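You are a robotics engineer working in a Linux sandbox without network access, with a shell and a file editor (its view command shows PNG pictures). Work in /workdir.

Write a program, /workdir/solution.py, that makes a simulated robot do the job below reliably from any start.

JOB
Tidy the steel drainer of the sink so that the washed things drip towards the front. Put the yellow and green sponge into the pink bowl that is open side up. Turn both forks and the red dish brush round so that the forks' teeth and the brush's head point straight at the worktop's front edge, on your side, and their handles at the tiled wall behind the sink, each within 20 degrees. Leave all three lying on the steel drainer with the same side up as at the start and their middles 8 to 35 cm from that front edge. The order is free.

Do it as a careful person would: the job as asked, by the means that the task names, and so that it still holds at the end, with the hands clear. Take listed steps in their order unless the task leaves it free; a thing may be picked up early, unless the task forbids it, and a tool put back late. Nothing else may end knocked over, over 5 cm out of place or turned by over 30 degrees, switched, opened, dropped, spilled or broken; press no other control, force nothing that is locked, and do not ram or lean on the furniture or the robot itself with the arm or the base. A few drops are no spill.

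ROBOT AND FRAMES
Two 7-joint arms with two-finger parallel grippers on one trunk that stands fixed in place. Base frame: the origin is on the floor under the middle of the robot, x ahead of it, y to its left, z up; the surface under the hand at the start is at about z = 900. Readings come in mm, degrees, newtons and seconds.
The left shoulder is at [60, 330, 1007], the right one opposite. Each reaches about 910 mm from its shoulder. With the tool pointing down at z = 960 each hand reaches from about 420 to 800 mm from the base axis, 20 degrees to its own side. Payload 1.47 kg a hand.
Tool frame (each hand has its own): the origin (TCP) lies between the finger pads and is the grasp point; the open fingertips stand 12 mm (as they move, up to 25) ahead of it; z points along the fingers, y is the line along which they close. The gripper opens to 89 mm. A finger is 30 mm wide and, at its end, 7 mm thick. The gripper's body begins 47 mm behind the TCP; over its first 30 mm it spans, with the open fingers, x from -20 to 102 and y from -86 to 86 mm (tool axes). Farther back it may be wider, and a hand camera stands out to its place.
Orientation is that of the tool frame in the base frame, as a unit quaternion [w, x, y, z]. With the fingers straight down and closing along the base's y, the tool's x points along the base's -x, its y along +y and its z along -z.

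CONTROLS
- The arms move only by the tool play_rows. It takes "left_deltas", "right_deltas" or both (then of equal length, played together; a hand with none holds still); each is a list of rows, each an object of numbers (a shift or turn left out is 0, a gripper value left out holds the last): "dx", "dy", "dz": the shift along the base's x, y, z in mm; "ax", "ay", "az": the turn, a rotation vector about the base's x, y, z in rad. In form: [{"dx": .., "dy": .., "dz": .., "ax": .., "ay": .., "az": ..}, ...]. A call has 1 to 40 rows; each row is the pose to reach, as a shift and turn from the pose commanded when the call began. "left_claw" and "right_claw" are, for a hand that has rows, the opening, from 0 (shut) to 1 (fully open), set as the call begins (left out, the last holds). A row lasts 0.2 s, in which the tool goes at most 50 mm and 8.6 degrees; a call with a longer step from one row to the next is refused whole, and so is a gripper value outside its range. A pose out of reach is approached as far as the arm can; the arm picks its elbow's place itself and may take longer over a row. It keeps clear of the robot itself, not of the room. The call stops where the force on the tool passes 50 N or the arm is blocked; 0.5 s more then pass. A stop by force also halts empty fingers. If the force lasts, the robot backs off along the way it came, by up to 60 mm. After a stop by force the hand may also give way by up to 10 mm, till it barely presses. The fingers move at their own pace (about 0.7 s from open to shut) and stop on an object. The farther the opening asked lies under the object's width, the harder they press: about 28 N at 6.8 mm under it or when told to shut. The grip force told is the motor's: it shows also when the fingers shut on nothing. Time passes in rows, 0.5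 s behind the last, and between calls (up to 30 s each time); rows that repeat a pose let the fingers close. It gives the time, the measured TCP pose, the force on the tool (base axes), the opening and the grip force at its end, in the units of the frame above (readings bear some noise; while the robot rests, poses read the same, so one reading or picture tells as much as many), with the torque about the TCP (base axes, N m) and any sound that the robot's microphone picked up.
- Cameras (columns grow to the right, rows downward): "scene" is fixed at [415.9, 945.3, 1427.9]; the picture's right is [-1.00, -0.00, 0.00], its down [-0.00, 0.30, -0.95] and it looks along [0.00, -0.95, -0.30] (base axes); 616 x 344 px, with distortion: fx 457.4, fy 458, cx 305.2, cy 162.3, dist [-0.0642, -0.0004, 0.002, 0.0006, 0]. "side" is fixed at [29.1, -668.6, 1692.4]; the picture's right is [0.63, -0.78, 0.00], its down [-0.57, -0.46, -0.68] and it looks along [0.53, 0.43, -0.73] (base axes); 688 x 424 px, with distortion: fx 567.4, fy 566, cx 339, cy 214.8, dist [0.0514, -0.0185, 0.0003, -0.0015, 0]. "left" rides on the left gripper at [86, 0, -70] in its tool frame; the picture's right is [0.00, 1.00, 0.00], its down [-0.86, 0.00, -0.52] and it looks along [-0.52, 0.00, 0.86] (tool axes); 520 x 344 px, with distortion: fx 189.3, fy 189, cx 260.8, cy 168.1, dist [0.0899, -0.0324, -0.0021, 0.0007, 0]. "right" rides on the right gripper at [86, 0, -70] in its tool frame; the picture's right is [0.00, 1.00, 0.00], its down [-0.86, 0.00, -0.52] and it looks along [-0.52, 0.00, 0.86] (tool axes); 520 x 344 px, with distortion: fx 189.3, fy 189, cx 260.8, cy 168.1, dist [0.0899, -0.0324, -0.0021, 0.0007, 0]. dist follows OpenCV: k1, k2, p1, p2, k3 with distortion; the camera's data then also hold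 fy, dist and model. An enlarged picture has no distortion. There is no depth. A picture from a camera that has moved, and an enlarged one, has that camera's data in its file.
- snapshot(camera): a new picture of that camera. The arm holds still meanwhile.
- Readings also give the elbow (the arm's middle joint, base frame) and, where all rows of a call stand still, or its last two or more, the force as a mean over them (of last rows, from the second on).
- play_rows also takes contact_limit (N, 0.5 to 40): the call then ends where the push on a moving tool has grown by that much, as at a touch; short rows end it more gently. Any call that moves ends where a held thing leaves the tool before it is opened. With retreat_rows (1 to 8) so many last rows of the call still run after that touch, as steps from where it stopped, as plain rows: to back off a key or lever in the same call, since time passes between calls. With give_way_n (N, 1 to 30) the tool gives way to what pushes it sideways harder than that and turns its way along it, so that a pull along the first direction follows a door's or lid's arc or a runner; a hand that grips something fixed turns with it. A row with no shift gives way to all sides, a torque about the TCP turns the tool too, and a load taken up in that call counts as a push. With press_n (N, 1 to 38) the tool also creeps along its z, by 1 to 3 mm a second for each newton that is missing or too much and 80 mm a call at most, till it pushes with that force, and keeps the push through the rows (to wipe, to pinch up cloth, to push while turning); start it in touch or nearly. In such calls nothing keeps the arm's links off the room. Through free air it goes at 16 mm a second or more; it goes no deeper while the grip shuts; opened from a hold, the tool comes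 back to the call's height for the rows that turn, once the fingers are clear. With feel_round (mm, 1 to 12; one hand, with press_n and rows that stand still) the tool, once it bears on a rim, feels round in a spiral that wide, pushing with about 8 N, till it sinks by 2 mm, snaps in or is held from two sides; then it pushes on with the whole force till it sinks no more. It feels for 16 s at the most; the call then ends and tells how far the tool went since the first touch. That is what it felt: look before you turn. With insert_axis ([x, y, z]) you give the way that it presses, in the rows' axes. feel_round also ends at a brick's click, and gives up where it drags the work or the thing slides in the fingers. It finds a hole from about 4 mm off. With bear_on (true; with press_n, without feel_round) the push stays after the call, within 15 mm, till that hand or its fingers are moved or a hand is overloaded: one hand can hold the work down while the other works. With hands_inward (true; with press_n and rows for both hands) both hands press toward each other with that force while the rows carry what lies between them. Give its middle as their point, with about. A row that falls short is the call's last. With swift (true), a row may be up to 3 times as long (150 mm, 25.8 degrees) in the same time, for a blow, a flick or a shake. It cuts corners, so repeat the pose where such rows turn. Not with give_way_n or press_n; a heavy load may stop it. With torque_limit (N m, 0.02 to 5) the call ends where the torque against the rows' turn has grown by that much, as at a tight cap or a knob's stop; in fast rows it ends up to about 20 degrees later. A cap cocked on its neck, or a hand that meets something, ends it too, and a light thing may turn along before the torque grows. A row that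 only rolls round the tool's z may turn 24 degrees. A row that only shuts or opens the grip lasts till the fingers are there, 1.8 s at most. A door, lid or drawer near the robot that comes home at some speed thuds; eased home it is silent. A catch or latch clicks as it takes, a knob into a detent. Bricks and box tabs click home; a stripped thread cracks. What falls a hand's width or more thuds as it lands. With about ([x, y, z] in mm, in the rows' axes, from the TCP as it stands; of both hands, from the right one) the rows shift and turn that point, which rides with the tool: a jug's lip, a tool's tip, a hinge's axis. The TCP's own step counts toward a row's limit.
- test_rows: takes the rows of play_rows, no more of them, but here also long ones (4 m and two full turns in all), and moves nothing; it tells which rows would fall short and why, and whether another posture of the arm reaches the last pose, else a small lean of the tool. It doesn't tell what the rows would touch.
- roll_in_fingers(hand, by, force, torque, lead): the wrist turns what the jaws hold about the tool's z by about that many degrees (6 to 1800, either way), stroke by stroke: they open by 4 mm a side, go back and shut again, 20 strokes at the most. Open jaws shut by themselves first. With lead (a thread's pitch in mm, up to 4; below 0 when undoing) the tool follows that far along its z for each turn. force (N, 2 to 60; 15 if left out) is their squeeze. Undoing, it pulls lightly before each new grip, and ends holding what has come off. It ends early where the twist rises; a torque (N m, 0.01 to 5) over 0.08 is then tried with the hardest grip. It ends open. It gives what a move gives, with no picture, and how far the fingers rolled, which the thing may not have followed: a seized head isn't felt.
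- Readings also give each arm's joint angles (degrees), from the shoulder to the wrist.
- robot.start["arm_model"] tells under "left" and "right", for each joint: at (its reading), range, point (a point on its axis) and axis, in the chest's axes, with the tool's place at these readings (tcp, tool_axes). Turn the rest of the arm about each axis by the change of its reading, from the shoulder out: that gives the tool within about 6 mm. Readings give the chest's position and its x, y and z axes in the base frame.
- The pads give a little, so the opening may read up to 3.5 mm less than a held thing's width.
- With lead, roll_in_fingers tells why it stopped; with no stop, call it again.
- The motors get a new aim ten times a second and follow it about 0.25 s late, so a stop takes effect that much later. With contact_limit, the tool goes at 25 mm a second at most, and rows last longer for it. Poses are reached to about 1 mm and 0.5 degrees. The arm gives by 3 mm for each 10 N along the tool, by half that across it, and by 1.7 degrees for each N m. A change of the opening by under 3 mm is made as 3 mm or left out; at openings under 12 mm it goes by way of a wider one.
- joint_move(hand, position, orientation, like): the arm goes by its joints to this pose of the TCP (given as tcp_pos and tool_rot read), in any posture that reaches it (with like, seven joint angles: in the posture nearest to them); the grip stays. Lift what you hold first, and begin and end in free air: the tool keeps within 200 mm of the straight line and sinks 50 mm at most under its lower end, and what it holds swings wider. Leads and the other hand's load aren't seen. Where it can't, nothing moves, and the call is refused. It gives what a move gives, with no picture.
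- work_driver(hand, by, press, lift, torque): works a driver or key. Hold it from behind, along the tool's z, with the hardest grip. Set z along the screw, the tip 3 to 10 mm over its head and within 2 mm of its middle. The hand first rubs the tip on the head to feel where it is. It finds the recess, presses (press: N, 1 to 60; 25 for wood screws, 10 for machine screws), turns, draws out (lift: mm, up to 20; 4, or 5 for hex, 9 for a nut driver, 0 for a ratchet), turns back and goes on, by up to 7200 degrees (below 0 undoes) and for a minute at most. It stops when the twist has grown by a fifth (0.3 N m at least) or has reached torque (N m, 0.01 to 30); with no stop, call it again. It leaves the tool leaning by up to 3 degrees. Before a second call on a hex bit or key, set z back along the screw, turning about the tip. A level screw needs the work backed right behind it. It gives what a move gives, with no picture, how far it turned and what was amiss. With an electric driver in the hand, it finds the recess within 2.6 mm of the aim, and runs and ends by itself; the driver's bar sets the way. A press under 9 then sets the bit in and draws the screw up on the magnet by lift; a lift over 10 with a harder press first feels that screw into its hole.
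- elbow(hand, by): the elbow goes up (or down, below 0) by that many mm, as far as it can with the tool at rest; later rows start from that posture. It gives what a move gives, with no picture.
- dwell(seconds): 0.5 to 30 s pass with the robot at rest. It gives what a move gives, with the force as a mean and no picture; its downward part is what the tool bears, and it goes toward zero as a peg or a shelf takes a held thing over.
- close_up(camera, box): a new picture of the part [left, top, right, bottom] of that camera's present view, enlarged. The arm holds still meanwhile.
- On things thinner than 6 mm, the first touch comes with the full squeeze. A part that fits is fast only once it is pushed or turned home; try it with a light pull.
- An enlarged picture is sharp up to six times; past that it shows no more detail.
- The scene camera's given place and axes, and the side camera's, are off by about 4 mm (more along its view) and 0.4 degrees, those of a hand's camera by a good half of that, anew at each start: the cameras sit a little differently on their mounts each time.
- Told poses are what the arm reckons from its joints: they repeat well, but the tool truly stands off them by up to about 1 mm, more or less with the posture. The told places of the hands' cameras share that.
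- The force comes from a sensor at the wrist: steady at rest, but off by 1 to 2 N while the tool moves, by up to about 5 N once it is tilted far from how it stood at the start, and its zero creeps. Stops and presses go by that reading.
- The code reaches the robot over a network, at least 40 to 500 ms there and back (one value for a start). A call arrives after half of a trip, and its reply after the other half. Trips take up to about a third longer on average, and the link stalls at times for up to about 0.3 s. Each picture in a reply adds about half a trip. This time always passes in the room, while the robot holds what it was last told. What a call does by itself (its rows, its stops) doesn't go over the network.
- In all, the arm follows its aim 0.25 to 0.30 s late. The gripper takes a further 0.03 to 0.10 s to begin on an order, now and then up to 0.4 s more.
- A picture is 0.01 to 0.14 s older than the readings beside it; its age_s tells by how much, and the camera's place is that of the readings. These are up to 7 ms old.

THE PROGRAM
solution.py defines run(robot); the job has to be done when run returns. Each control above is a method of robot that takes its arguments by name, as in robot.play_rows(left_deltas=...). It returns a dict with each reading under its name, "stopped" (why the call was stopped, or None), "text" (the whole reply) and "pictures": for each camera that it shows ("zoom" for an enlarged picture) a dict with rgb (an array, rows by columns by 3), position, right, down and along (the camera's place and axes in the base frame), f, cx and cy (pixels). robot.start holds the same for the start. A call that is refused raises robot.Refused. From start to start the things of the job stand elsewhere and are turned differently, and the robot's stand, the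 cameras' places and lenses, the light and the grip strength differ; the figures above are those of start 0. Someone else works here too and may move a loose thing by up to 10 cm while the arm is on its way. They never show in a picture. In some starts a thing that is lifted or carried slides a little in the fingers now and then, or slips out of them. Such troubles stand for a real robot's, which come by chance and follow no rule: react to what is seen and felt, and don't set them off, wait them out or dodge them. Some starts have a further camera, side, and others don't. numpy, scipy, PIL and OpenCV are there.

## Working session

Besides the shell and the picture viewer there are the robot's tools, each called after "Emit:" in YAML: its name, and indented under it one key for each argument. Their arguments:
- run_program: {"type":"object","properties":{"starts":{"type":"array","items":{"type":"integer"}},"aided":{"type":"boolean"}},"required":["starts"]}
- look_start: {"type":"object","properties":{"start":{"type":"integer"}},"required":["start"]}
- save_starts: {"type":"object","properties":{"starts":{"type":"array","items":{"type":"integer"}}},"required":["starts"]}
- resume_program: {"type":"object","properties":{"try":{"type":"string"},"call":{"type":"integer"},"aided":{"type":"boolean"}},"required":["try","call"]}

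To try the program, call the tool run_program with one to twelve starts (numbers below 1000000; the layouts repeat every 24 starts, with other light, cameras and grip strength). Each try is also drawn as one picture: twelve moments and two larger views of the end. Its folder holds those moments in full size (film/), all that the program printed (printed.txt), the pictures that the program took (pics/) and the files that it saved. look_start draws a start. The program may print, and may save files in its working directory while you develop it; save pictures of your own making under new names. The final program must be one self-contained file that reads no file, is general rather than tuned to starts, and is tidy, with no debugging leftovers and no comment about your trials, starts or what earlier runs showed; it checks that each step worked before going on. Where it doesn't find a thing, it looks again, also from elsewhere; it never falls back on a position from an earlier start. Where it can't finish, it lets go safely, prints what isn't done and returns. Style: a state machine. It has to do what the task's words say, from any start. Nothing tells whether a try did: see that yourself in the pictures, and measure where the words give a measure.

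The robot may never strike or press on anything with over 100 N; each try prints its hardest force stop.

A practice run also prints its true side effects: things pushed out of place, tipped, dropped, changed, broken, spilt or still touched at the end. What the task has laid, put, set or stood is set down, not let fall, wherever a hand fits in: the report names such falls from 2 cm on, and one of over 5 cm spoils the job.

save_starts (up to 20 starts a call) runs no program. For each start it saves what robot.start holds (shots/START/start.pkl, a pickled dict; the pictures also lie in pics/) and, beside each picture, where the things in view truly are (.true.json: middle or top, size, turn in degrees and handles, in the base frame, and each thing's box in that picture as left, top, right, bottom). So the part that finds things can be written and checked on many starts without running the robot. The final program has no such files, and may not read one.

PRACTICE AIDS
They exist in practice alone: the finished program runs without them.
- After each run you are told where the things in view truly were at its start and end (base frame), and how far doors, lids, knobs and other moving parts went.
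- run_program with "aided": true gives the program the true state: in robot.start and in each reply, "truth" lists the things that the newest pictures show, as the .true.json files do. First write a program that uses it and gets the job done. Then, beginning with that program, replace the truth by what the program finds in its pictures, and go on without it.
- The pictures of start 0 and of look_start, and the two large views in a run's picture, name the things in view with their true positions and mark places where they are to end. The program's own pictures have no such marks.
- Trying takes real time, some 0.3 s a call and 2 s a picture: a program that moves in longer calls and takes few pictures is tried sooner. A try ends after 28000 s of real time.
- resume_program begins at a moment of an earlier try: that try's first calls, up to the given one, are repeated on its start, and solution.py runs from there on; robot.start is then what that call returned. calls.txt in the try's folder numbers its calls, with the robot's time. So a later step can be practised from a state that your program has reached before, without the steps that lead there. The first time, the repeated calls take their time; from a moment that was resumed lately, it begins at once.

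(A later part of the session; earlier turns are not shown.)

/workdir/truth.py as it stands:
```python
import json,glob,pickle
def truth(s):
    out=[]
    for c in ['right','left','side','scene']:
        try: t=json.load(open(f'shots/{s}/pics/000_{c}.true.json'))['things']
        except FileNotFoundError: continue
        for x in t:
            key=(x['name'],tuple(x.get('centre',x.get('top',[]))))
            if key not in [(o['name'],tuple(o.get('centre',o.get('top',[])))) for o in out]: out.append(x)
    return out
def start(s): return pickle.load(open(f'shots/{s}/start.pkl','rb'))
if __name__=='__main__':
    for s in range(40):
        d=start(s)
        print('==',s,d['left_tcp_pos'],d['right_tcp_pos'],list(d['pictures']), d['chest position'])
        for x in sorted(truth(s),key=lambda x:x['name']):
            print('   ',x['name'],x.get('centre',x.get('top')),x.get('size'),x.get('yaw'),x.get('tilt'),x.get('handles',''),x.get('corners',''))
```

```bash
cd /workdir; mkdir -p view; cat > sheet.py <<'E'
import sys,cv2,numpy as np
from truth import *
def sheet(starts,cam,name,cols=3):
    ims=[]
    for s in starts:
        d=start(s)
        if cam not in d['pictures']: continue
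        im=np.ascontiguousarray(d['pictures'][cam]['rgb'][...,::-1]).copy()
        cv2.putText(im,str(s),(5,20),0,0.7,(0,255,255),2)
        ims.append(im)
    H=max(i.shape[0] for i in ims);W=max(i.shape[1] for i in ims)
    rows=(len(ims)+cols-1)//cols
    o=np.zeros((rows*H,cols*W,3),np.uint8)
    for k,i in enumerate(ims): o[k//cols*H:k//cols*H+i.shape[0],k%cols*W:k%cols*W+i.shape[1]]=i
    cv2.imwrite(name,o)
if __name__=='__main__':
    sheet(range(0,12),'right','view/r0.png')
    sheet(range(12,24),'right','view/r1.png')
    sheet([21,45][:1],'scene','view/s21.png')
    for s in range(40):
        d=start(s); print(s,{c:(p['rgb'].shape[:2],round(p['f']),np.round(p['position']).tolist() if c in('scene','side') else '') for c,p in d['pictures'].items()})
E
python3 sheet.py
```

```text
0 {'scene': ((344, 616), 457, [416.0, 945.0, 1428.0]), 'right': ((344, 520), 189, ''), 'left': ((344, 520), 189, ''), 'side': ((424, 688), 567, [29.0, -669.0, 1692.0])}
1 {'scene': ((344, 616), 457, [116.0, -1042.0, 1302.0]), 'right': ((344, 520), 189, ''), 'left': ((344, 520), 189, ''), 'side': ((424, 688), 491, [-95.0, -414.0, 1697.0])}
2 {'scene': ((344, 616), 457, [473.0, 543.0, 1386.0]), 'right': ((344, 520), 189, ''), 'left': ((344, 520), 189, ''), 'side': ((424, 688), 567, [473.0, 481.0, 2037.0])}
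3 {'scene': ((344, 616), 457, [-168.0, -641.0, 1372.0]), 'right': ((344, 520), 189, ''), 'left': ((344, 520), 189, ''), 'side': ((424, 688), 567, [672.0, 437.0, 1494.0])}
4 {'scene': ((344, 616), 457, [-81.0, -934.0, 1280.0]), 'right': ((344, 520), 189, ''), 'left': ((344, 520), 189, ''), 'side': ((424, 688), 567, [-436.0, -688.0, 1815.0])}
5 {'scene': ((344, 616), 457, [469.0, 498.0, 1422.0]), 'right': ((344, 520), 189, ''), 'left': ((344, 520), 189, ''), 'side': ((424, 688), 567, [469.0, -410.0, 1943.0])}
6 {'scene': ((344, 616), 457, [458.0, 532.0, 1288.0]), 'right': ((344, 520), 189, ''), 'left': ((344, 520), 189, ''), 'side': ((424, 688), 567, [-120.0, -505.0, 1514.0])}
7 {'scene': ((344, 616), 457, [-173.0, -568.0, 1375.0]), 'right': ((344, 520), 189, ''), 'left': ((344, 520), 189, ''), 'side': ((424, 688), 567, [302.0, -357.0, 1892.0])}
8 {'scene': ((344, 616), 457, [503.0, 570.0, 1324.0]), 'right': ((344, 520), 189, ''), 'left': ((344, 520), 189, ''), 'side': ((424, 688), 567, [487.0, 1004.0, 2080.0])}
9 {'scene': ((344, 616), 457, [586.0, 482.0, 1419.0]), 'right': ((344, 520), 189, ''), 'left': ((344, 520), 189, ''), 'side': ((424, 688), 565, [-247.0, -519.0, 1485.0])}
10 {'scene': ((344, 616), 457, [-83.0, -767.0, 1218.0]), 'right': ((344, 520), 189, ''), 'left': ((344, 520), 189, ''), 'side': ((424, 688), 567, [399.0, 484.0, 1547.0])}
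11 {'scene': ((344, 616), 457, [36.0, -937.0, 1293.0]), 'right': ((344, 520), 189, ''), 'left': ((344, 520), 189, ''), 'side': ((424, 688), 567, [367.0, -314.0, 1952.0])}
12 {'scene': ((344, 616), 457, [-218.0, -810.0, 1376.0]), 'right': ((344, 520), 189, ''), 'left': ((344, 520), 189, ''), 'side': ((424, 688), 567, [-550.0, -490.0, 1760.0])}
13 {'scene': ((344, 616), 457, [36.0, -1029.0, 1201.0]), 'right': ((344, 520), 189, ''), 'left': ((344, 520), 189, ''), 'side': ((424, 688), 567, [380.0, 690.0, 1816.0])}
14 {'scene': ((344, 616), 457, [355.0, -1035.0, 1339.0]), 'right': ((344, 520), 189, ''), 'left': ((344, 520), 189, ''), 'side': ((424, 688), 557, [-115.0, -569.0, 1590.0])}
15 {'scene': ((344, 616), 457, [-113.0, -760.0, 1249.0]), 'right': ((344, 520), 189, ''), 'left': ((344, 520), 189, ''), 'side': ((424, 688), 567, [456.0, 557.0, 1530.0])}
16 {'scene': ((344, 616), 457, [657.0, 595.0, 1409.0]), 'right': ((344, 520), 189, ''), 'left': ((344, 520), 189, ''), 'side': ((424, 688), 535, [81.0, -677.0, 1629.0])}
17 {'scene': ((344, 616), 457, [-73.0, -824.0, 1291.0]), 'right': ((344, 520), 189, ''), 'left': ((344, 520), 189, ''), 'side': ((424, 688), 567, [571.0, 493.0, 1507.0])}
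18 {'scene': ((344, 616), 457, [-381.0, -1045.0, 1275.0]), 'right': ((344, 520), 189, ''), 'left': ((344, 520), 189, ''), 'side': ((424, 688), 567, [691.0, 476.0, 1507.0])}
19 {'scene': ((344, 616), 457, [254.0, -1030.0, 1258.0]), 'right': ((344, 520), 189, ''), 'left': ((344, 520), 189, ''), 'side': ((424, 688), 524, [285.0, -664.0, 1760.0])}
20 {'scene': ((344, 616), 457, [-143.0, -808.0, 1290.0]), 'right': ((344, 520), 189, ''), 'left': ((344, 520), 189, ''), 'side': ((424, 688), 567, [545.0, 492.0, 1565.0])}
21 {'scene': ((344, 616), 457, [568.0, -641.0, 1230.0]), 'right': ((344, 520), 189, ''), 'left': ((344, 520), 189, ''), 'side': ((424, 688), 567, [683.0, -272.0, 1810.0])}
22 {'scene': ((344, 616), 457, [442.0, 852.0, 1522.0]), 'right': ((344, 520), 189, ''), 'left': ((344, 520), 189, ''), 'side': ((424, 688), 567, [-149.0, -522.0, 1533.0])}
23 {'scene': ((344, 616), 457, [42.0, -902.0, 1292.0]), 'right': ((344, 520), 189, ''), 'left': ((344, 520), 189, ''), 'side': ((424, 688), 567, [-200.0, -709.0, 1881.0])}
24 {'scene': ((344, 616), 457, [483.0, 618.0, 1306.0]), 'right': ((344, 520), 189, ''), 'left': ((344, 520), 189, ''), 'side': ((424, 688), 567, [367.0, -238.0, 1947.0])}
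25 {'scene': ((344, 616), 457, [452.0, 531.0, 1384.0]), 'right': ((344, 520), 189, ''), 'left': ((344, 520), 189, ''), 'side': ((424, 688), 566, [-15.0, -642.0, 1686.0])}
26 {'scene': ((344, 616), 457, [632.0, 558.0, 1318.0]), 'right': ((344, 520), 189, ''), 'left': ((344, 520), 189, ''), 'side': ((424, 688), 567, [434.0, 1105.0, 1931.0])}
27 {'scene': ((344, 616), 457, [665.0, 487.0, 1396.0]), 'right': ((344, 520), 189, ''), 'left': ((344, 520), 189, ''), 'side': ((424, 688), 567, [-189.0, -485.0, 1485.0])}
28 {'scene': ((344, 616), 457, [363.0, 968.0, 1397.0]), 'right': ((344, 520), 189, ''), 'left': ((344, 520), 189, ''), 'side': ((424, 688), 567, [-386.0, -688.0, 1877.0])}
29 {'scene': ((344, 616), 457, [-178.0, -705.0, 1219.0]), 'right': ((344, 520), 189, ''), 'left': ((344, 520), 189, ''), 'side': ((424, 688), 567, [306.0, 1075.0, 1929.0])}
30 {'scene': ((344, 616), 457, [-167.0, -559.0, 1357.0]), 'right': ((344, 520), 189, ''), 'left': ((344, 520), 189, ''), 'side': ((424, 688), 567, [500.0, 485.0, 1530.0])}
31 {'scene': ((344, 616), 457, [678.0, 536.0, 1391.0]), 'right': ((344, 520), 189, ''), 'left': ((344, 520), 189, ''), 'side': ((424, 688), 567, [-154.0, -606.0, 1984.0])}
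32 {'scene': ((344, 616), 457, [-74.0, -809.0, 1212.0]), 'right': ((344, 520), 189, ''), 'left': ((344, 520), 189, ''), 'side': ((424, 688), 567, [467.0, 333.0, 1709.0])}
33 {'scene': ((344, 616), 457, [318.0, 545.0, 1256.0]), 'right': ((344, 520), 189, ''), 'left': ((344, 520), 189, ''), 'side': ((424, 688), 567, [-174.0, -633.0, 1532.0])}
34 {'scene': ((344, 616), 457, [-196.0, -559.0, 1281.0]), 'right': ((344, 520), 189, ''), 'left': ((344, 520), 189, ''), 'side': ((424, 688), 567, [350.0, 736.0, 1808.0])}
35 {'scene': ((344, 616), 457, [302.0, 601.0, 1318.0]), 'right': ((344, 520), 189, ''), 'left': ((344, 520), 189, ''), 'side': ((424, 688), 567, [391.0, 685.0, 1917.0])}
36 {'scene': ((344, 616), 457, [-233.0, -783.0, 1381.0]), 'right': ((344, 520), 189, ''), 'left': ((344, 520), 189, ''), 'side': ((424, 688), 567, [-900.0, -687.0, 1902.0])}
37 {'scene': ((344, 616), 457, [-158.0, -743.0, 1429.0]), 'right': ((344, 520), 189, ''), 'left': ((344, 520), 189, ''), 'side': ((424, 688), 567, [318.0, 758.0, 1717.0])}
38 {'scene': ((344, 616), 457, [368.0, 511.0, 1264.0]), 'right': ((344, 520), 189, ''), 'left': ((344, 520), 189, ''), 'side': ((424, 688), 567, [39.0, -656.0, 1666.0])}
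39 {'scene': ((344, 616), 457, [60.0, -917.0, 1349.0]), 'right': ((344, 520), 189, ''), 'left': ((344, 520), 189, ''), 'side': ((424, 688), 567, [407.0, 767.0, 1726.0])}
```

View /workdir/view/r0.png

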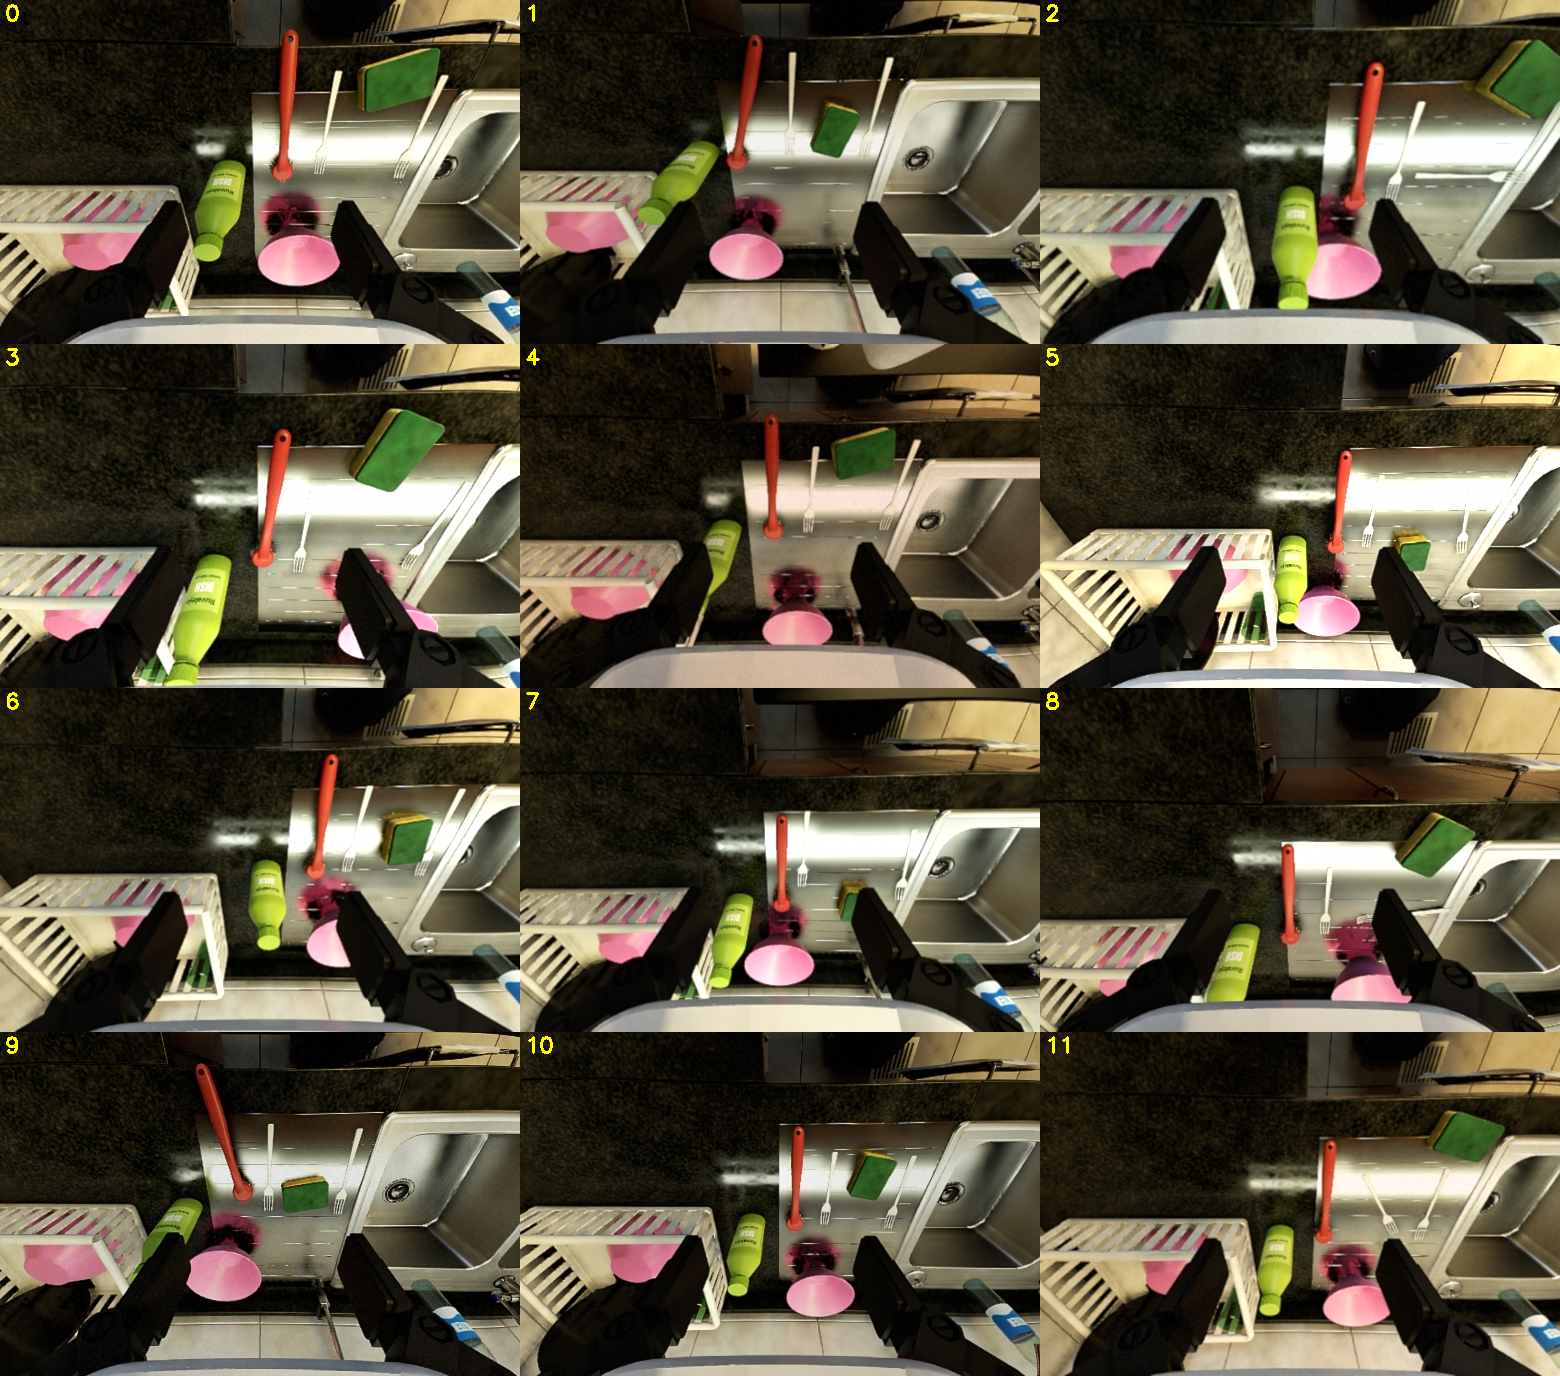

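View /workdir/view/r1.png

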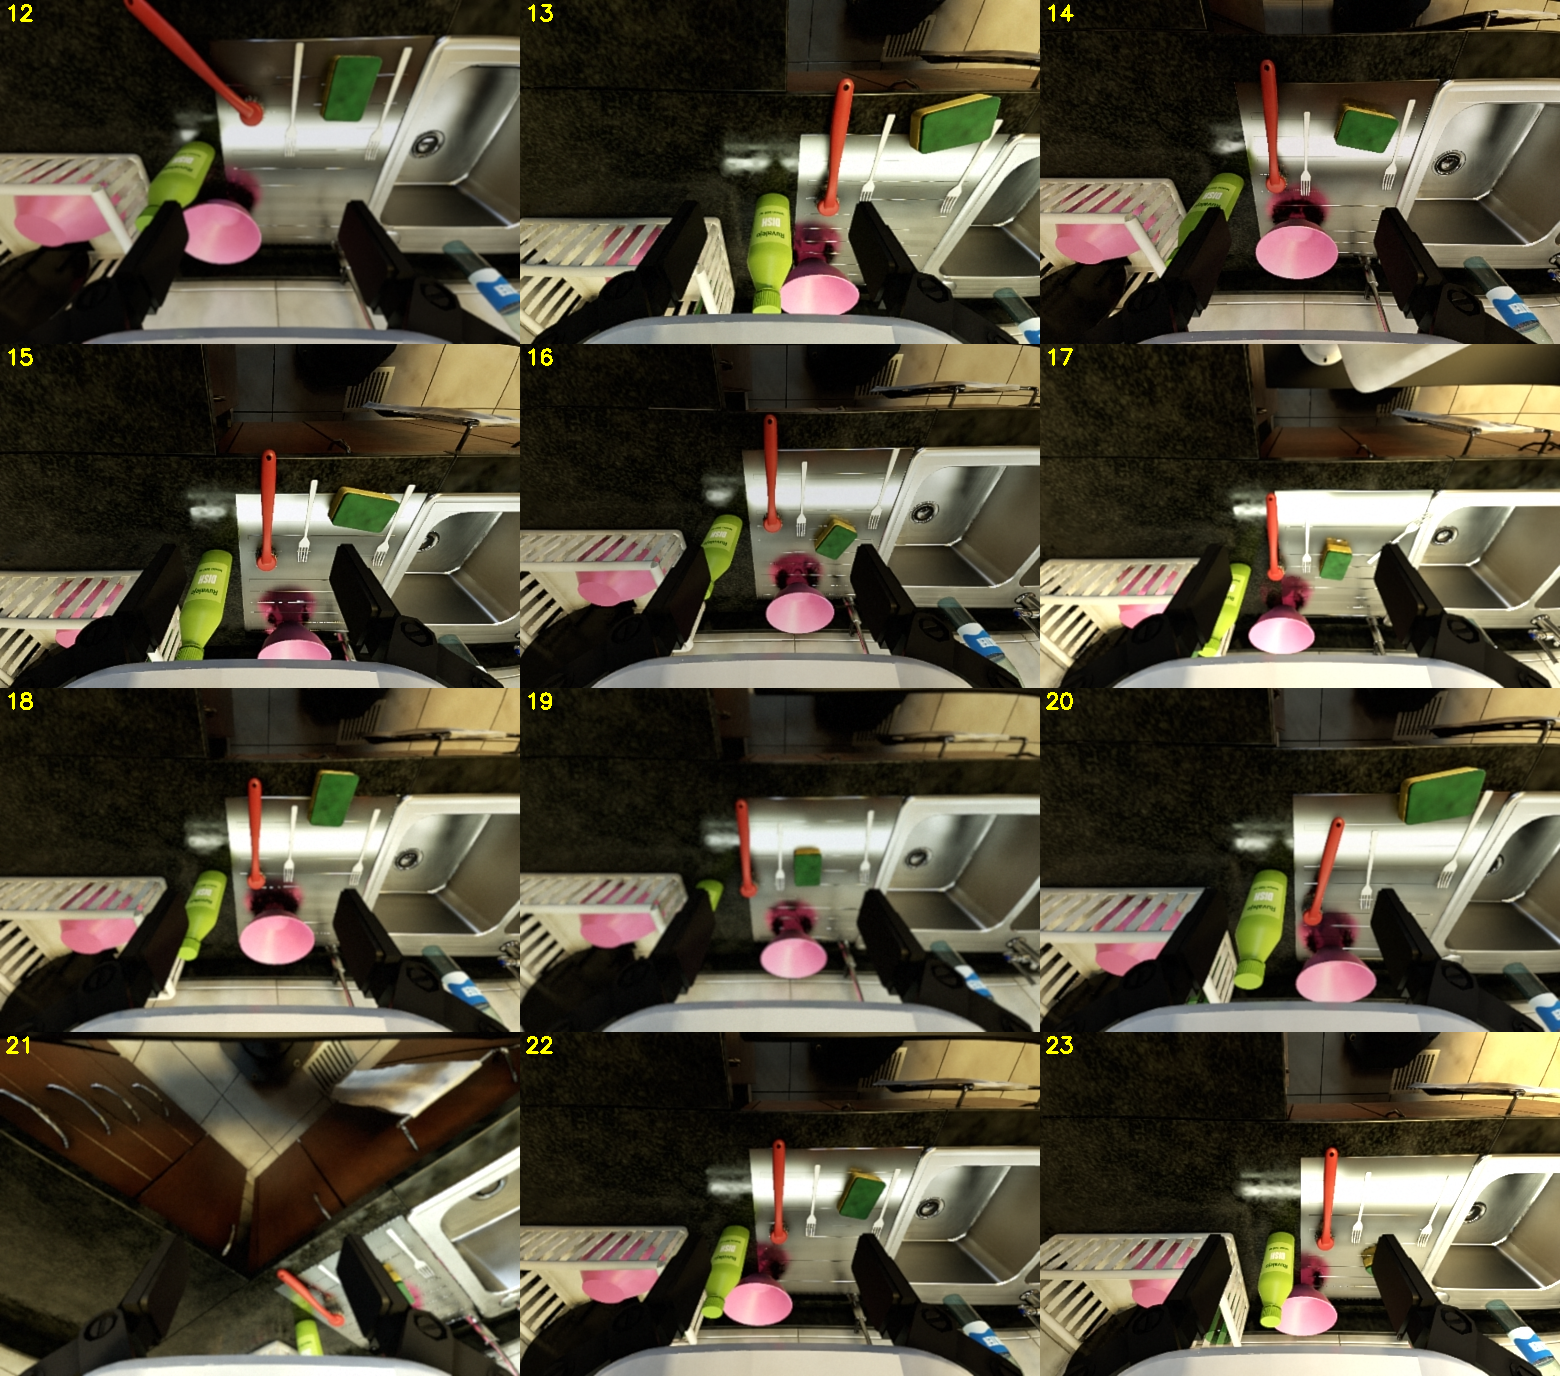

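Emit:
look_start:
  start: 21

```text
time_s: 0.0
left_tcp_pos: [341.5, 312.6, 1132.4]
left_tool_rot: [0.001, 0.0, 1.0, 0.0]
left_wrist_force: [0.0, 0.0, 0.0]
left_wrist_torque: [0.0, 0.0, 0.0]
left_opening: 88.7
left_finger_force: 0.0
left_joint angles: [68.8, -51.1, -34.0, 119.3, -26.8, 104.7, -141.4]
left_elbow: [15.0, 528.1, 1225.0]
right_tcp_pos: [320.1, -27.0, 1147.9]
right_tool_rot: [0.0, 0.0, 1.0, 0.0]
right_wrist_force: [0.0, 0.0, 0.0]
right_wrist_torque: [0.0, 0.0, 0.0]
right_opening: 88.7
right_finger_force: 0.0
right_joint angles: [42.3, -13.4, 5.9, 101.2, 1.4, 92.2, -131.9]
right_elbow: [44.0, -338.1, 1304.1]
chest position: [0.2, -0.0, 1006.9]
chest axes: [[1.0, 0.0004, 0.0], [-0.0004, 1.0, 0.0], [0.0, 0.0, 1.0]]
pictures: runs/003_start21/pics/000_scene.png, runs/003_start21/pics/000_right.png, runs/003_start21/pics/000_left.png, runs/003_start21/pics/000_side.png
```

```bash
cd /workdir; python3 -c "
from sheet import *
sheet(range(0,12),'scene','view/s0.png')
sheet(range(12,24),'scene','view/s1.png')
sheet(range(0,24,2),'side','view/d0.png')
"
```

```text
(no output)
```

View /workdir/view/s0.png

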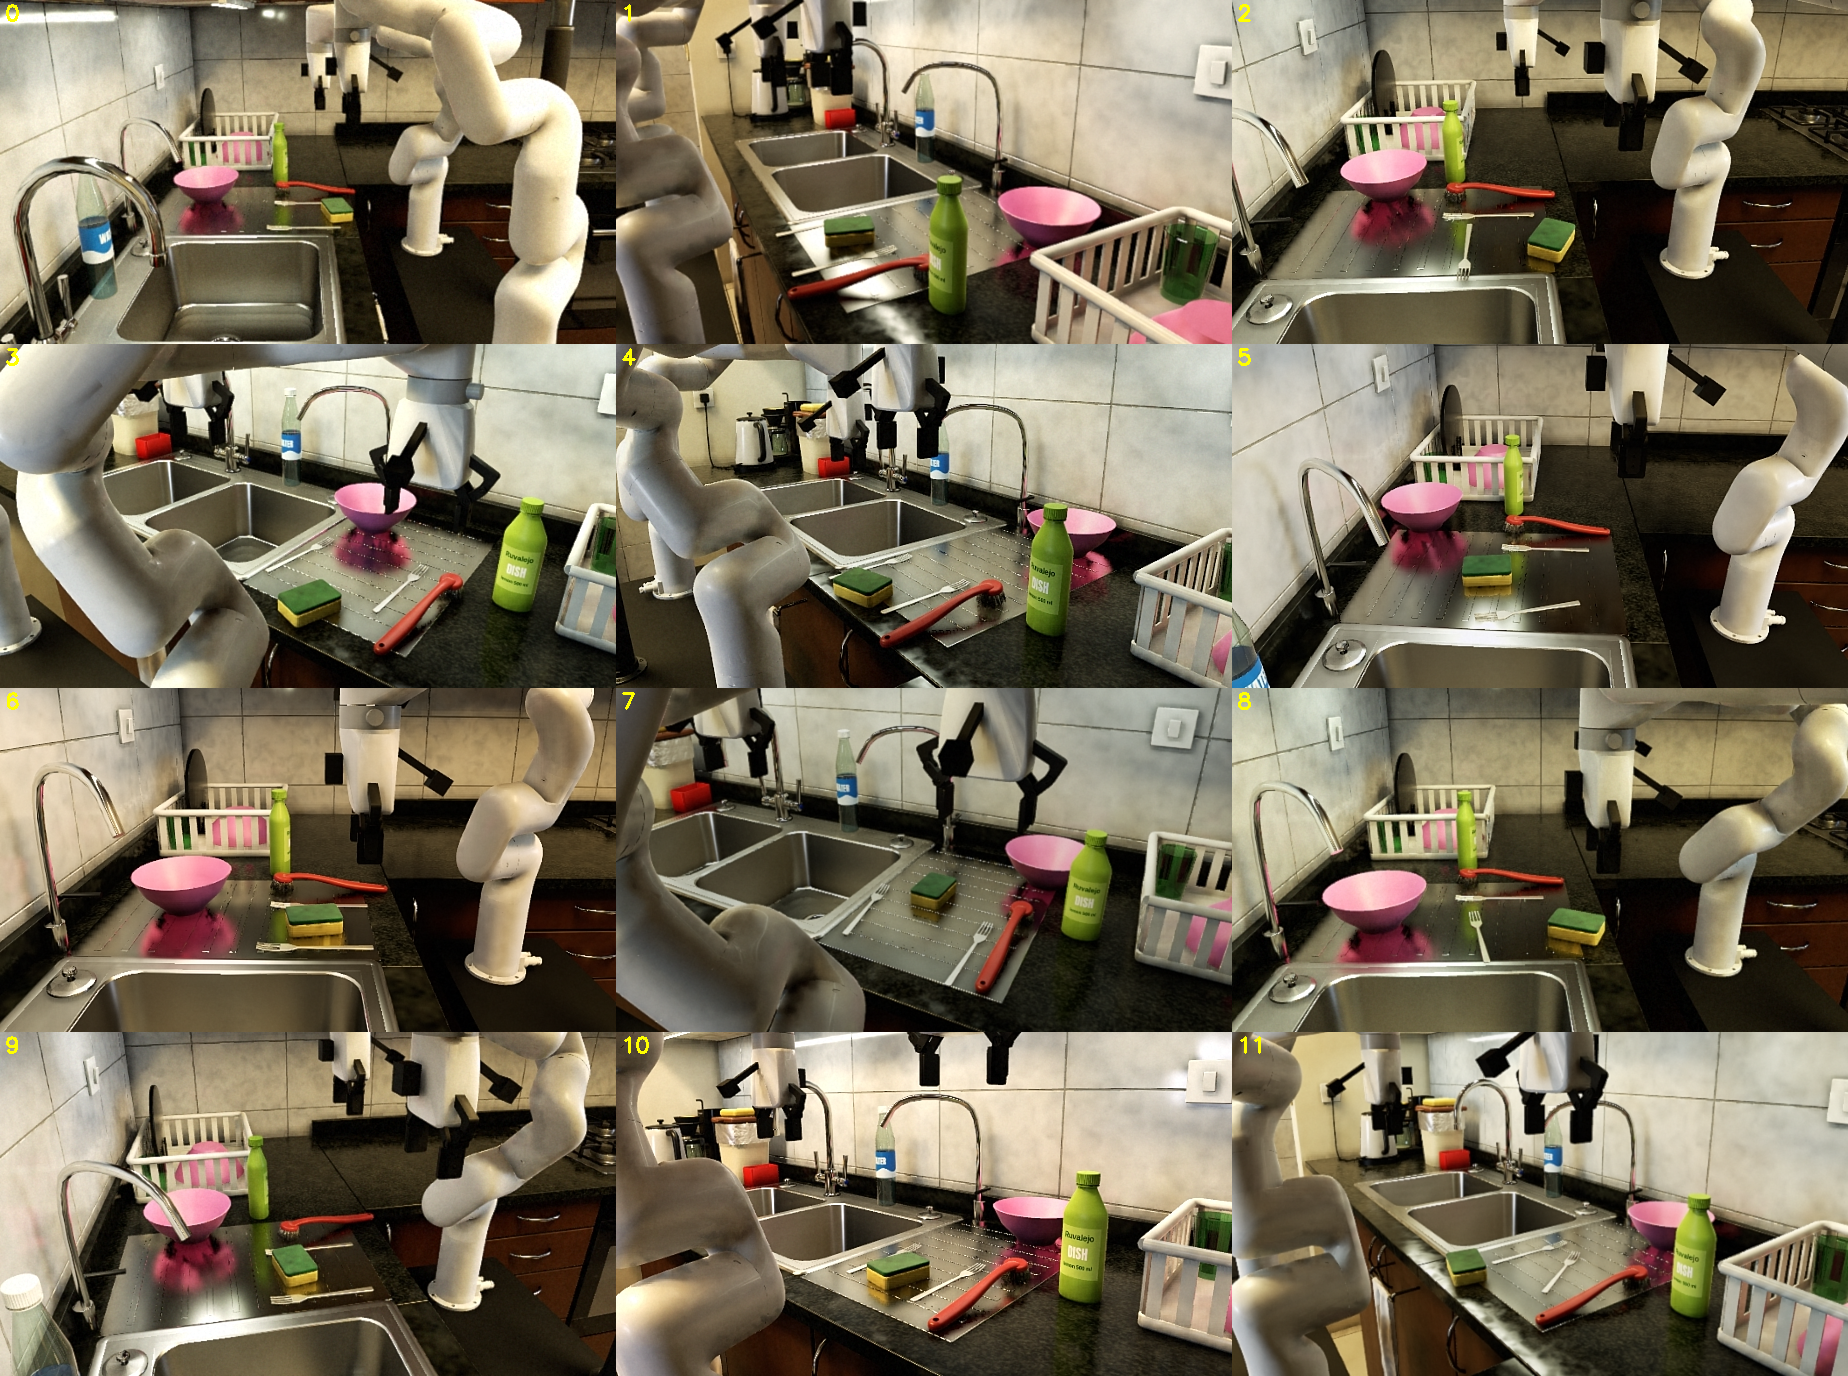

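```bash
cd /workdir; python3 -c "
import cv2,numpy as np
ims=[cv2.imread(f'runs/003_start21/pics/000_{c}.png') for c in ['scene','side','left','right']]
o=np.zeros((424+344,688*2,3),np.uint8)
o[:344,:616]=ims[0];o[:424,688:]=ims[1];o[424:,:520]=ims[2];o[424:,688:688+520]=ims[3]
cv2.imwrite('view/a.png',o)
"; python3 truth.py | grep -A9 -E '^== (21|3[0-9]) ' | grep -E '==|drainer'
```

```text
== 21 [341.5, 312.6, 1132.4] [320.1, -27.0, 1147.9] ['scene', 'right', 'left', 'side'] [0.2, -0.0, 1006.9]
    steel drainer [686.0, 234.0, 902.0] [320.0, 280.0] -45.0 None  
== 22 [320.1, -23.5, 1157.3] [329.2, -376.9, 1206.8] ['scene', 'right', 'left', 'side'] [-0.0, 0.3, 1007.1]
== 30 [391.5, 9.2, 1171.7] [367.9, -373.4, 1142.0] ['scene', 'right', 'left', 'side'] [0.1, 0.1, 1007.0]
    steel drainer [500.0, -270.0, 902.0] [320.0, 280.0] -90.0 None  
== 31 [320.0, -2.9, 1221.8] [332.5, -486.4, 1135.7] ['scene', 'right', 'left', 'side'] [-0.0, -0.1, 1006.8]
    steel drainer [500.0, -270.0, 902.0] [320.0, 280.0] -90.0 None  
== 32 [391.0, -7.1, 1173.5] [349.2, -367.4, 1180.7] ['scene', 'right', 'left', 'side'] [0.0, 0.1, 1007.1]
    steel drainer [550.0, -270.0, 902.0] [320.0, 280.0] -90.0 None  
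== 33 [320.1, -10.7, 1225.8] [394.4, -498.5, 1156.9] ['scene', 'right', 'left', 'side'] [-0.1, 0.2, 1007.1]
    steel drainer [450.0, -320.0, 902.0] [320.0, 280.0] -90.0 None  
== 34 [391.8, 13.6, 1148.4] [378.3, -434.3, 1177.7] ['scene', 'right', 'left', 'side'] [-0.0, -0.1, 1007.2]
    steel drainer [500.0, -270.0, 902.0] [320.0, 280.0] -90.0 None  
== 35 [390.9, -20.5, 1136.1] [274.8, -279.5, 1195.7] ['scene', 'right', 'left', 'side'] [0.0, -0.1, 1006.9]
    steel drainer [550.0, -270.0, 902.0] [320.0, 280.0] -90.0 None  
== 36 [318.6, -31.0, 1217.6] [342.5, -463.7, 1168.8] ['scene', 'right', 'left', 'side'] [0.2, 0.1, 1007.0]
    steel drainer [450.0, -320.0, 902.0] [320.0, 280.0] -90.0 None  
== 37 [318.5, -37.4, 1220.2] [369.6, -422.6, 1200.6] ['scene', 'right', 'left', 'side'] [-0.1, -0.0, 1007.0]
    steel drainer [550.0, -320.0, 902.0] [320.0, 280.0] -90.0 None  
== 38 [318.3, -39.1, 1199.7] [412.9, -521.8, 1129.5] ['scene', 'right', 'left', 'side'] [-0.1, 0.1, 1007.1]
    steel drainer [450.0, -320.0, 902.0] [320.0, 280.0] -90.0 None  
== 39 [319.7, -11.3, 1200.2] [389.3, -516.9, 1232.3] ['scene', 'right', 'left', 'side'] [0.0, -0.0, 1007.0]
    steel drainer [550.0, -270.0, 902.0] [320.0, 280.0] -90.0 None  
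```

View /workdir/view/a.png

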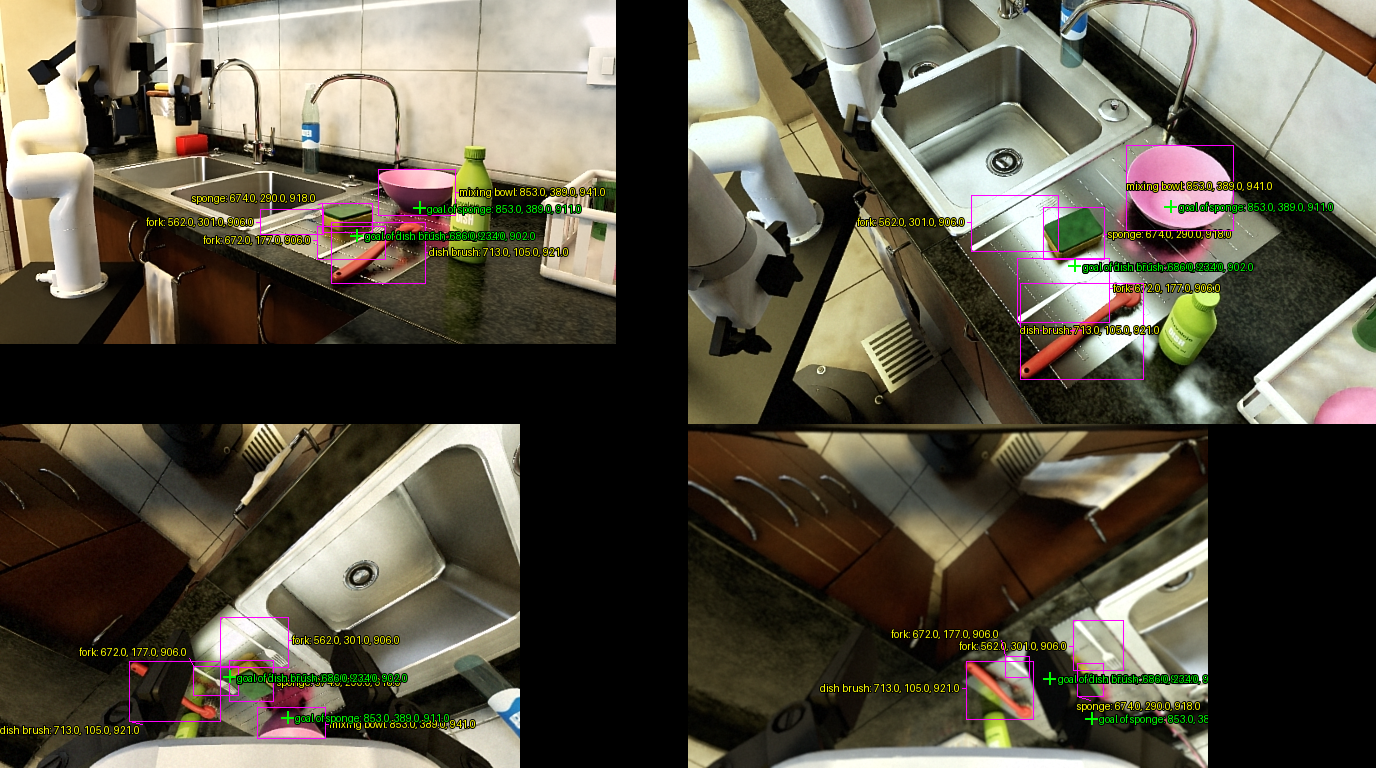

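```bash
cd /workdir; cat > geo.py <<'E'
import numpy as np, cv2
from truth import *
def project(p,P):
    d=np.asarray(P,float)-np.asarray(p['position'])
    z=d@np.asarray(p['along']); zz=np.where(z>1,z,1)
    x=d@np.asarray(p['right'])/zz; y=d@np.asarray(p['down'])/zz
    ok=(z>1)
    if p.get('dist') is not None:
        k1,k2,p1,p2,k3=p['dist']; r2=x*x+y*y
        ok&=r2<3.0
        g=1+k1*r2+k2*r2*r2+k3*r2**3
        x,y=x*g+2*p1*x*y+p2*(r2+2*x*x), y*g+p1*(r2+2*y*y)+2*p2*x*y
    u=p['f']*x+p['cx']; v=p.get('fy',p['f'])*y+p['cy']
    H,W=p['rgb'].shape[:2]
    ok&=(u>=0)&(u<=W-1)&(v>=0)&(v<=H-1)
    return u,v,ok
def kframe(t):
    d=[x for x in t if x['name']=='steel drainer'][0]
    a=np.radians(d['yaw']+90); return np.array(d['top'][:2]),a
def rect(p,o,a,z=902,ur=(-300,500),vr=(-500,600),res=1.0):
    # rows: +u up; cols: +v left
    us=np.arange(ur[1],ur[0],-res); vs=np.arange(vr[1],vr[0],-res)
    V,U=np.meshgrid(vs,us)
    X=o[0]+np.cos(a)*U-np.sin(a)*V; Y=o[1]+np.sin(a)*U+np.cos(a)*V
    u,v,ok=project(p,np.stack([X,Y,np.full_like(X,z)],-1))
    im=cv2.remap(np.ascontiguousarray(p['rgb']),u.astype(np.float32),v.astype(np.float32),cv2.INTER_LINEAR)
    im[~ok]=0
    return im,ok
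def grid(im,ur,vr,res,step=100):
    im=im.copy()
    for u in range(-1000,1000,step):
        r=int((ur[1]-u)/res)
        if 0<=r<im.shape[0]:
            cv2.line(im,(0,r),(15,r),(0,255,255),1); cv2.putText(im,str(u),(17,r+4),0,0.4,(0,255,255),1)
    for v in range(-1000,1000,step):
        c=int((vr[1]-v)/res)
        if 0<=c<im.shape[1]:
            cv2.line(im,(c,0),(c,15),(0,255,255),1); cv2.putText(im,str(v),(c-10,27),0,0.4,(0,255,255),1)
    return im
E
python3 -c "
from geo import *
ims=[]
for s in range(40):
    d=start(s); o,a=kframe(truth(s))
    for c in ['left','right','side']:
        im,ok=rect(d['pictures'][c],o,a)
        f=im.astype(np.float32); f[~ok]=np.nan
        ims.append(f.astype(np.float16))
ims=np.array(ims)
m=np.zeros(ims.shape[1:],np.float32)
for r in range(0,800,50): m[r:r+50]=np.nanmedian(ims[:,r:r+50].astype(np.float32),0)
m=np.nan_to_num(m); np.save('view/map.npy',m)
g=(255*(m/255)**0.6).astype(np.uint8)[...,::-1].copy()
cv2.imwrite('view/a.png',grid(g,(-300,500),(-500,600),1.0))
"
```

```text
(no output)
```

View /workdir/view/a.png

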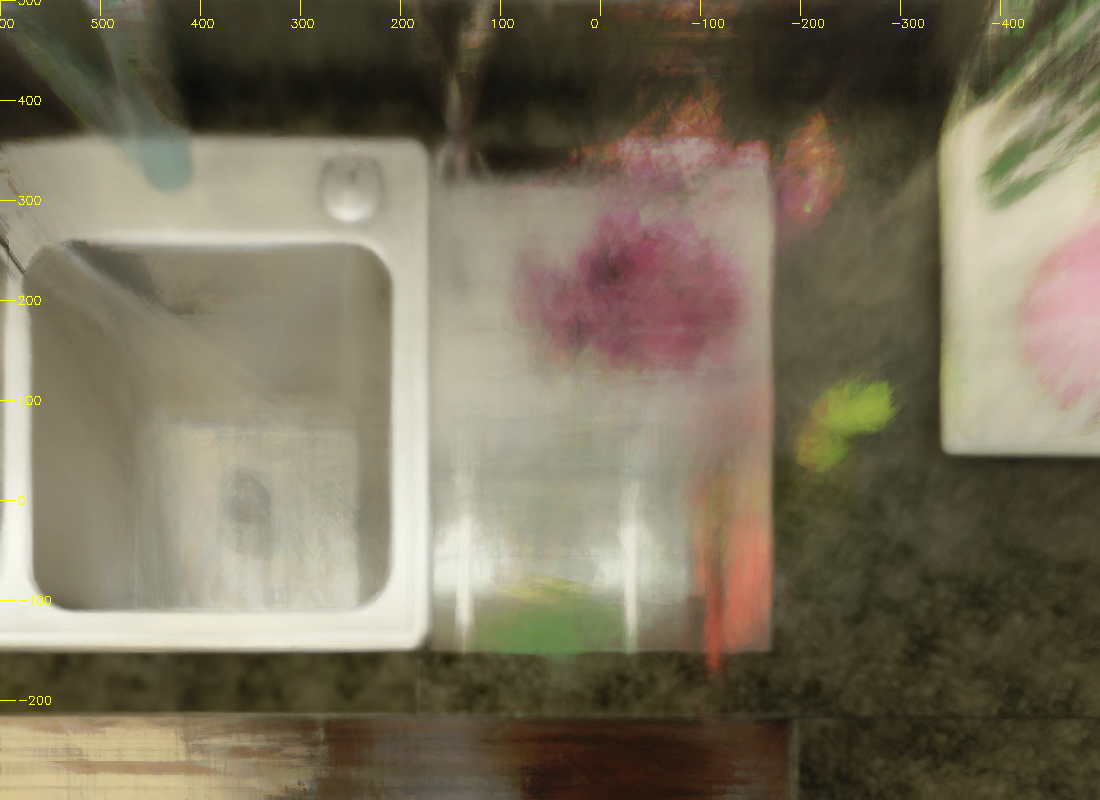

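```bash
cd /workdir; cat > kin.py <<'E'
import numpy as np
from scipy.spatial.transform import Rotation as Rot
from truth import *
def fk(m,q,chest):
    R=np.eye(3);t=np.zeros(3);pts=[];axs=[]
    for i in range(7):
        p=np.array(m['point'][i]);a=np.array(m['axis'][i]);a/=np.linalg.norm(a)
        pts.append(R@p+t+chest);axs.append(R@a)
        Ri=Rot.from_rotvec(a*np.radians(q[i]-m['at'][i])).as_matrix()
        t=R@(p-Ri@p)+t;R=R@Ri
    return R@np.array(m['tcp'])+t+chest,R@np.array(m['tool_axes']).T,np.array(pts),np.array(axs)
if __name__=='__main__':
    np.set_printoptions(precision=2,suppress=True)
    for s in (0,5,21):
      d=start(s)
      for h in ('left','right'):
        m=d['arm_model'][h]
        p,R,pts,axs=fk(m,[0]*7,np.array(d['chest position']))
        print(h,p,R.T,pts,axs,sep='\n') if s==0 else print(p)
E
python3 kin.py
```

```text
left
[ -40.99  329.99 1889.19]
[[-1.  0. -0.]
 [-0. -1. -0.]
 [-0. -0.  1.]]
[[  60.    329.9  1006.9 ]
 [  60.    329.9  1006.9 ]
 [  59.95  329.89 1299.9 ]
 [ 112.49  329.85 1299.95]
 [  35.05  329.88 1642.38]
 [  35.05  329.88 1642.38]
 [ -40.99  329.93 1739.39]]
[[ 0.  0. -1.]
 [ 0.  1.  0.]
 [-0.  0. -1.]
 [-0.  1.  0.]
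 [-0.  0. -1.]
 [ 0.  1.  0.]
 [ 0.  0. -1.]]
right
[ -40.93 -330.08 1889.31]
[[-1. -0.  0.]
 [ 0. -1. -0.]
 [ 0. -0.  1.]]
[[  60.   -330.1  1006.9 ]
 [  60.   -330.1  1006.9 ]
 [  59.99 -330.1  1299.92]
 [ 112.44 -330.09 1299.91]
 [  34.92 -330.18 1642.47]
 [  34.92 -330.18 1642.47]
 [ -41.02 -330.15 1739.51]]
[[ 0.  0.  1.]
 [-0.  1.  0.]
 [-0. -0.  1.]
 [-0.  1.  0.]
 [-0. -0.  1.]
 [-0.  1.  0.]
 [ 0. -0.  1.]]
[ -41.24  330.17 1889.26]
[ -41.1 -329.7 1889.1]
[ -40.74  330.07 1889.23]
[ -40.97 -329.97 1889.1 ]
```

```bash
cd /workdir; cat > lib0.py <<'E'
import numpy as np, pickle
from scipy.spatial.transform import Rotation as Rot
def quatR(q): return Rot.from_quat([q[1],q[2],q[3],q[0]]).as_matrix()
def toolR(yaw,pitch=0.0):
    # yaw: heading of tool x (camera side), pitch: fingers lean towards tool x
    c,s=np.cos(np.radians(yaw)),np.sin(np.radians(yaw))
    x=np.array([c,s,0]);z=np.array([0,0,-1.]);y=np.cross(z,x)
    return np.stack([x,y,z],1)@Rot.from_euler('y',pitch,degrees=True).as_matrix()
class Arm:
    def __init__(s,robot,hand):
        s.r=robot;s.h=hand;s.take(robot.start);s.p=s.pos.copy();s.R=s.rot.copy()
    def take(s,d):
        s.d=d;s.pos=np.array(d[s.h+'_tcp_pos'],float);s.rot=quatR(d[s.h+'_tool_rot']);s.q=d[s.h+'_joint angles']
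    def go(s,p,R=None,step=40,deg=8,claw=None,hold=0,turn=None,**kw):
        p=np.array(p,float);R=s.R if R is None else R
        rv=Rot.from_matrix(R@s.R.T).as_rotvec() if turn is None else np.array(turn)
        dp=p-s.p
        n=int(max(1,np.ceil(np.linalg.norm(dp)/step),np.ceil(np.degrees(np.linalg.norm(rv))/deg)))
        rows=[dict(zip(('dx','dy','dz','ax','ay','az'),map(float,np.r_[dp,rv]*min(1,(i+1)/n)))) for i in range(n+hold)]
        a={s.h+'_deltas':rows}
        if claw is not None:a[s.h+'_claw']=claw
        d=s.r.play_rows(**a,**kw);s.take(d)
        if d['stopped']: s.p=s.pos.copy();s.R=s.rot.copy()
        else: s.p=p;s.R=Rot.from_rotvec(rv).as_matrix()@s.R
        print('go',np.round(p,1),'->',s.pos,'stop',d['stopped'],'F',d[s.h+'_wrist_force'],'open',d[s.h+'_opening'],'q',s.q,'t',d['time_s'],list(d.get('pictures',{})))
        return d
E
cat lib0.py > solution.py; cat >> solution.py <<'E'
def run(robot):
    pics=[]
    def snap(c,box=None):
        d=robot.snapshot(camera=c) if box is None else robot.close_up(camera=c,box=box)
        for k,p in d['pictures'].items():
            pics.append(p); print(len(pics)-1,k,p['rgb'].shape,{a:b for a,b in p.items() if a!='rgb'})
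        return d
    a=Arm(robot,'right')
    d=a.go([420,-290,1150],toolR(180,31))
    print(d['text']); print(d.keys())
    d=snap('right'); print(d['text'])
    d=snap('right',[130,86,390,258]); print(d['text'])
    d=snap('right',[200,100,300,200])
    a.go([450,-270,1100],toolR(180,0)); snap('right')
    a.go([450,-270,1100],toolR(90,0)); snap('right')
    a.go([450,-270,1100],toolR(0,0)); snap('right')
    a.go([500,-270,1100],toolR(0,31)); snap('right')
    a.go([560,-230,1000],toolR(0,0)); snap('right')
    for claw in (1.0,0.8,0.6,0.45,0.3,0.2,0.1,0.0):
        a.go([560,-230,935],claw=claw,hold=4)
        d=a.go([560,-230,900],step=3,contact_limit=3)
        if claw in (1.0,0.0): print(d['text'])
        if claw in (1.0,0.3,0.0): snap('right'); snap('side',[300,180,450,280])
    a.go([560,-230,1000],claw=0.45)
    a.go([425,-135,1000]); snap('right')
    a.go([425,-135,950]); snap('right'); snap('right',[130,50,390,300])
    a.go([415,-300,950]); snap('right'); snap('right',[130,50,390,300])
    a.go([415,-300,1000])
    a.go([394,-380,1000],claw=1.0); snap('right')
    snap('side',[260,240,420,410]); snap('scene',[255,160,375,240])
    t=robot.test_rows(right_deltas=[dict(dx=400,dy=0,dz=0),dict(dx=300,dy=0,dz=0,az=1.5)]); print(t)
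    pickle.dump(pics,open('pics.pkl','wb'))
E
```

```text
(no output)
```

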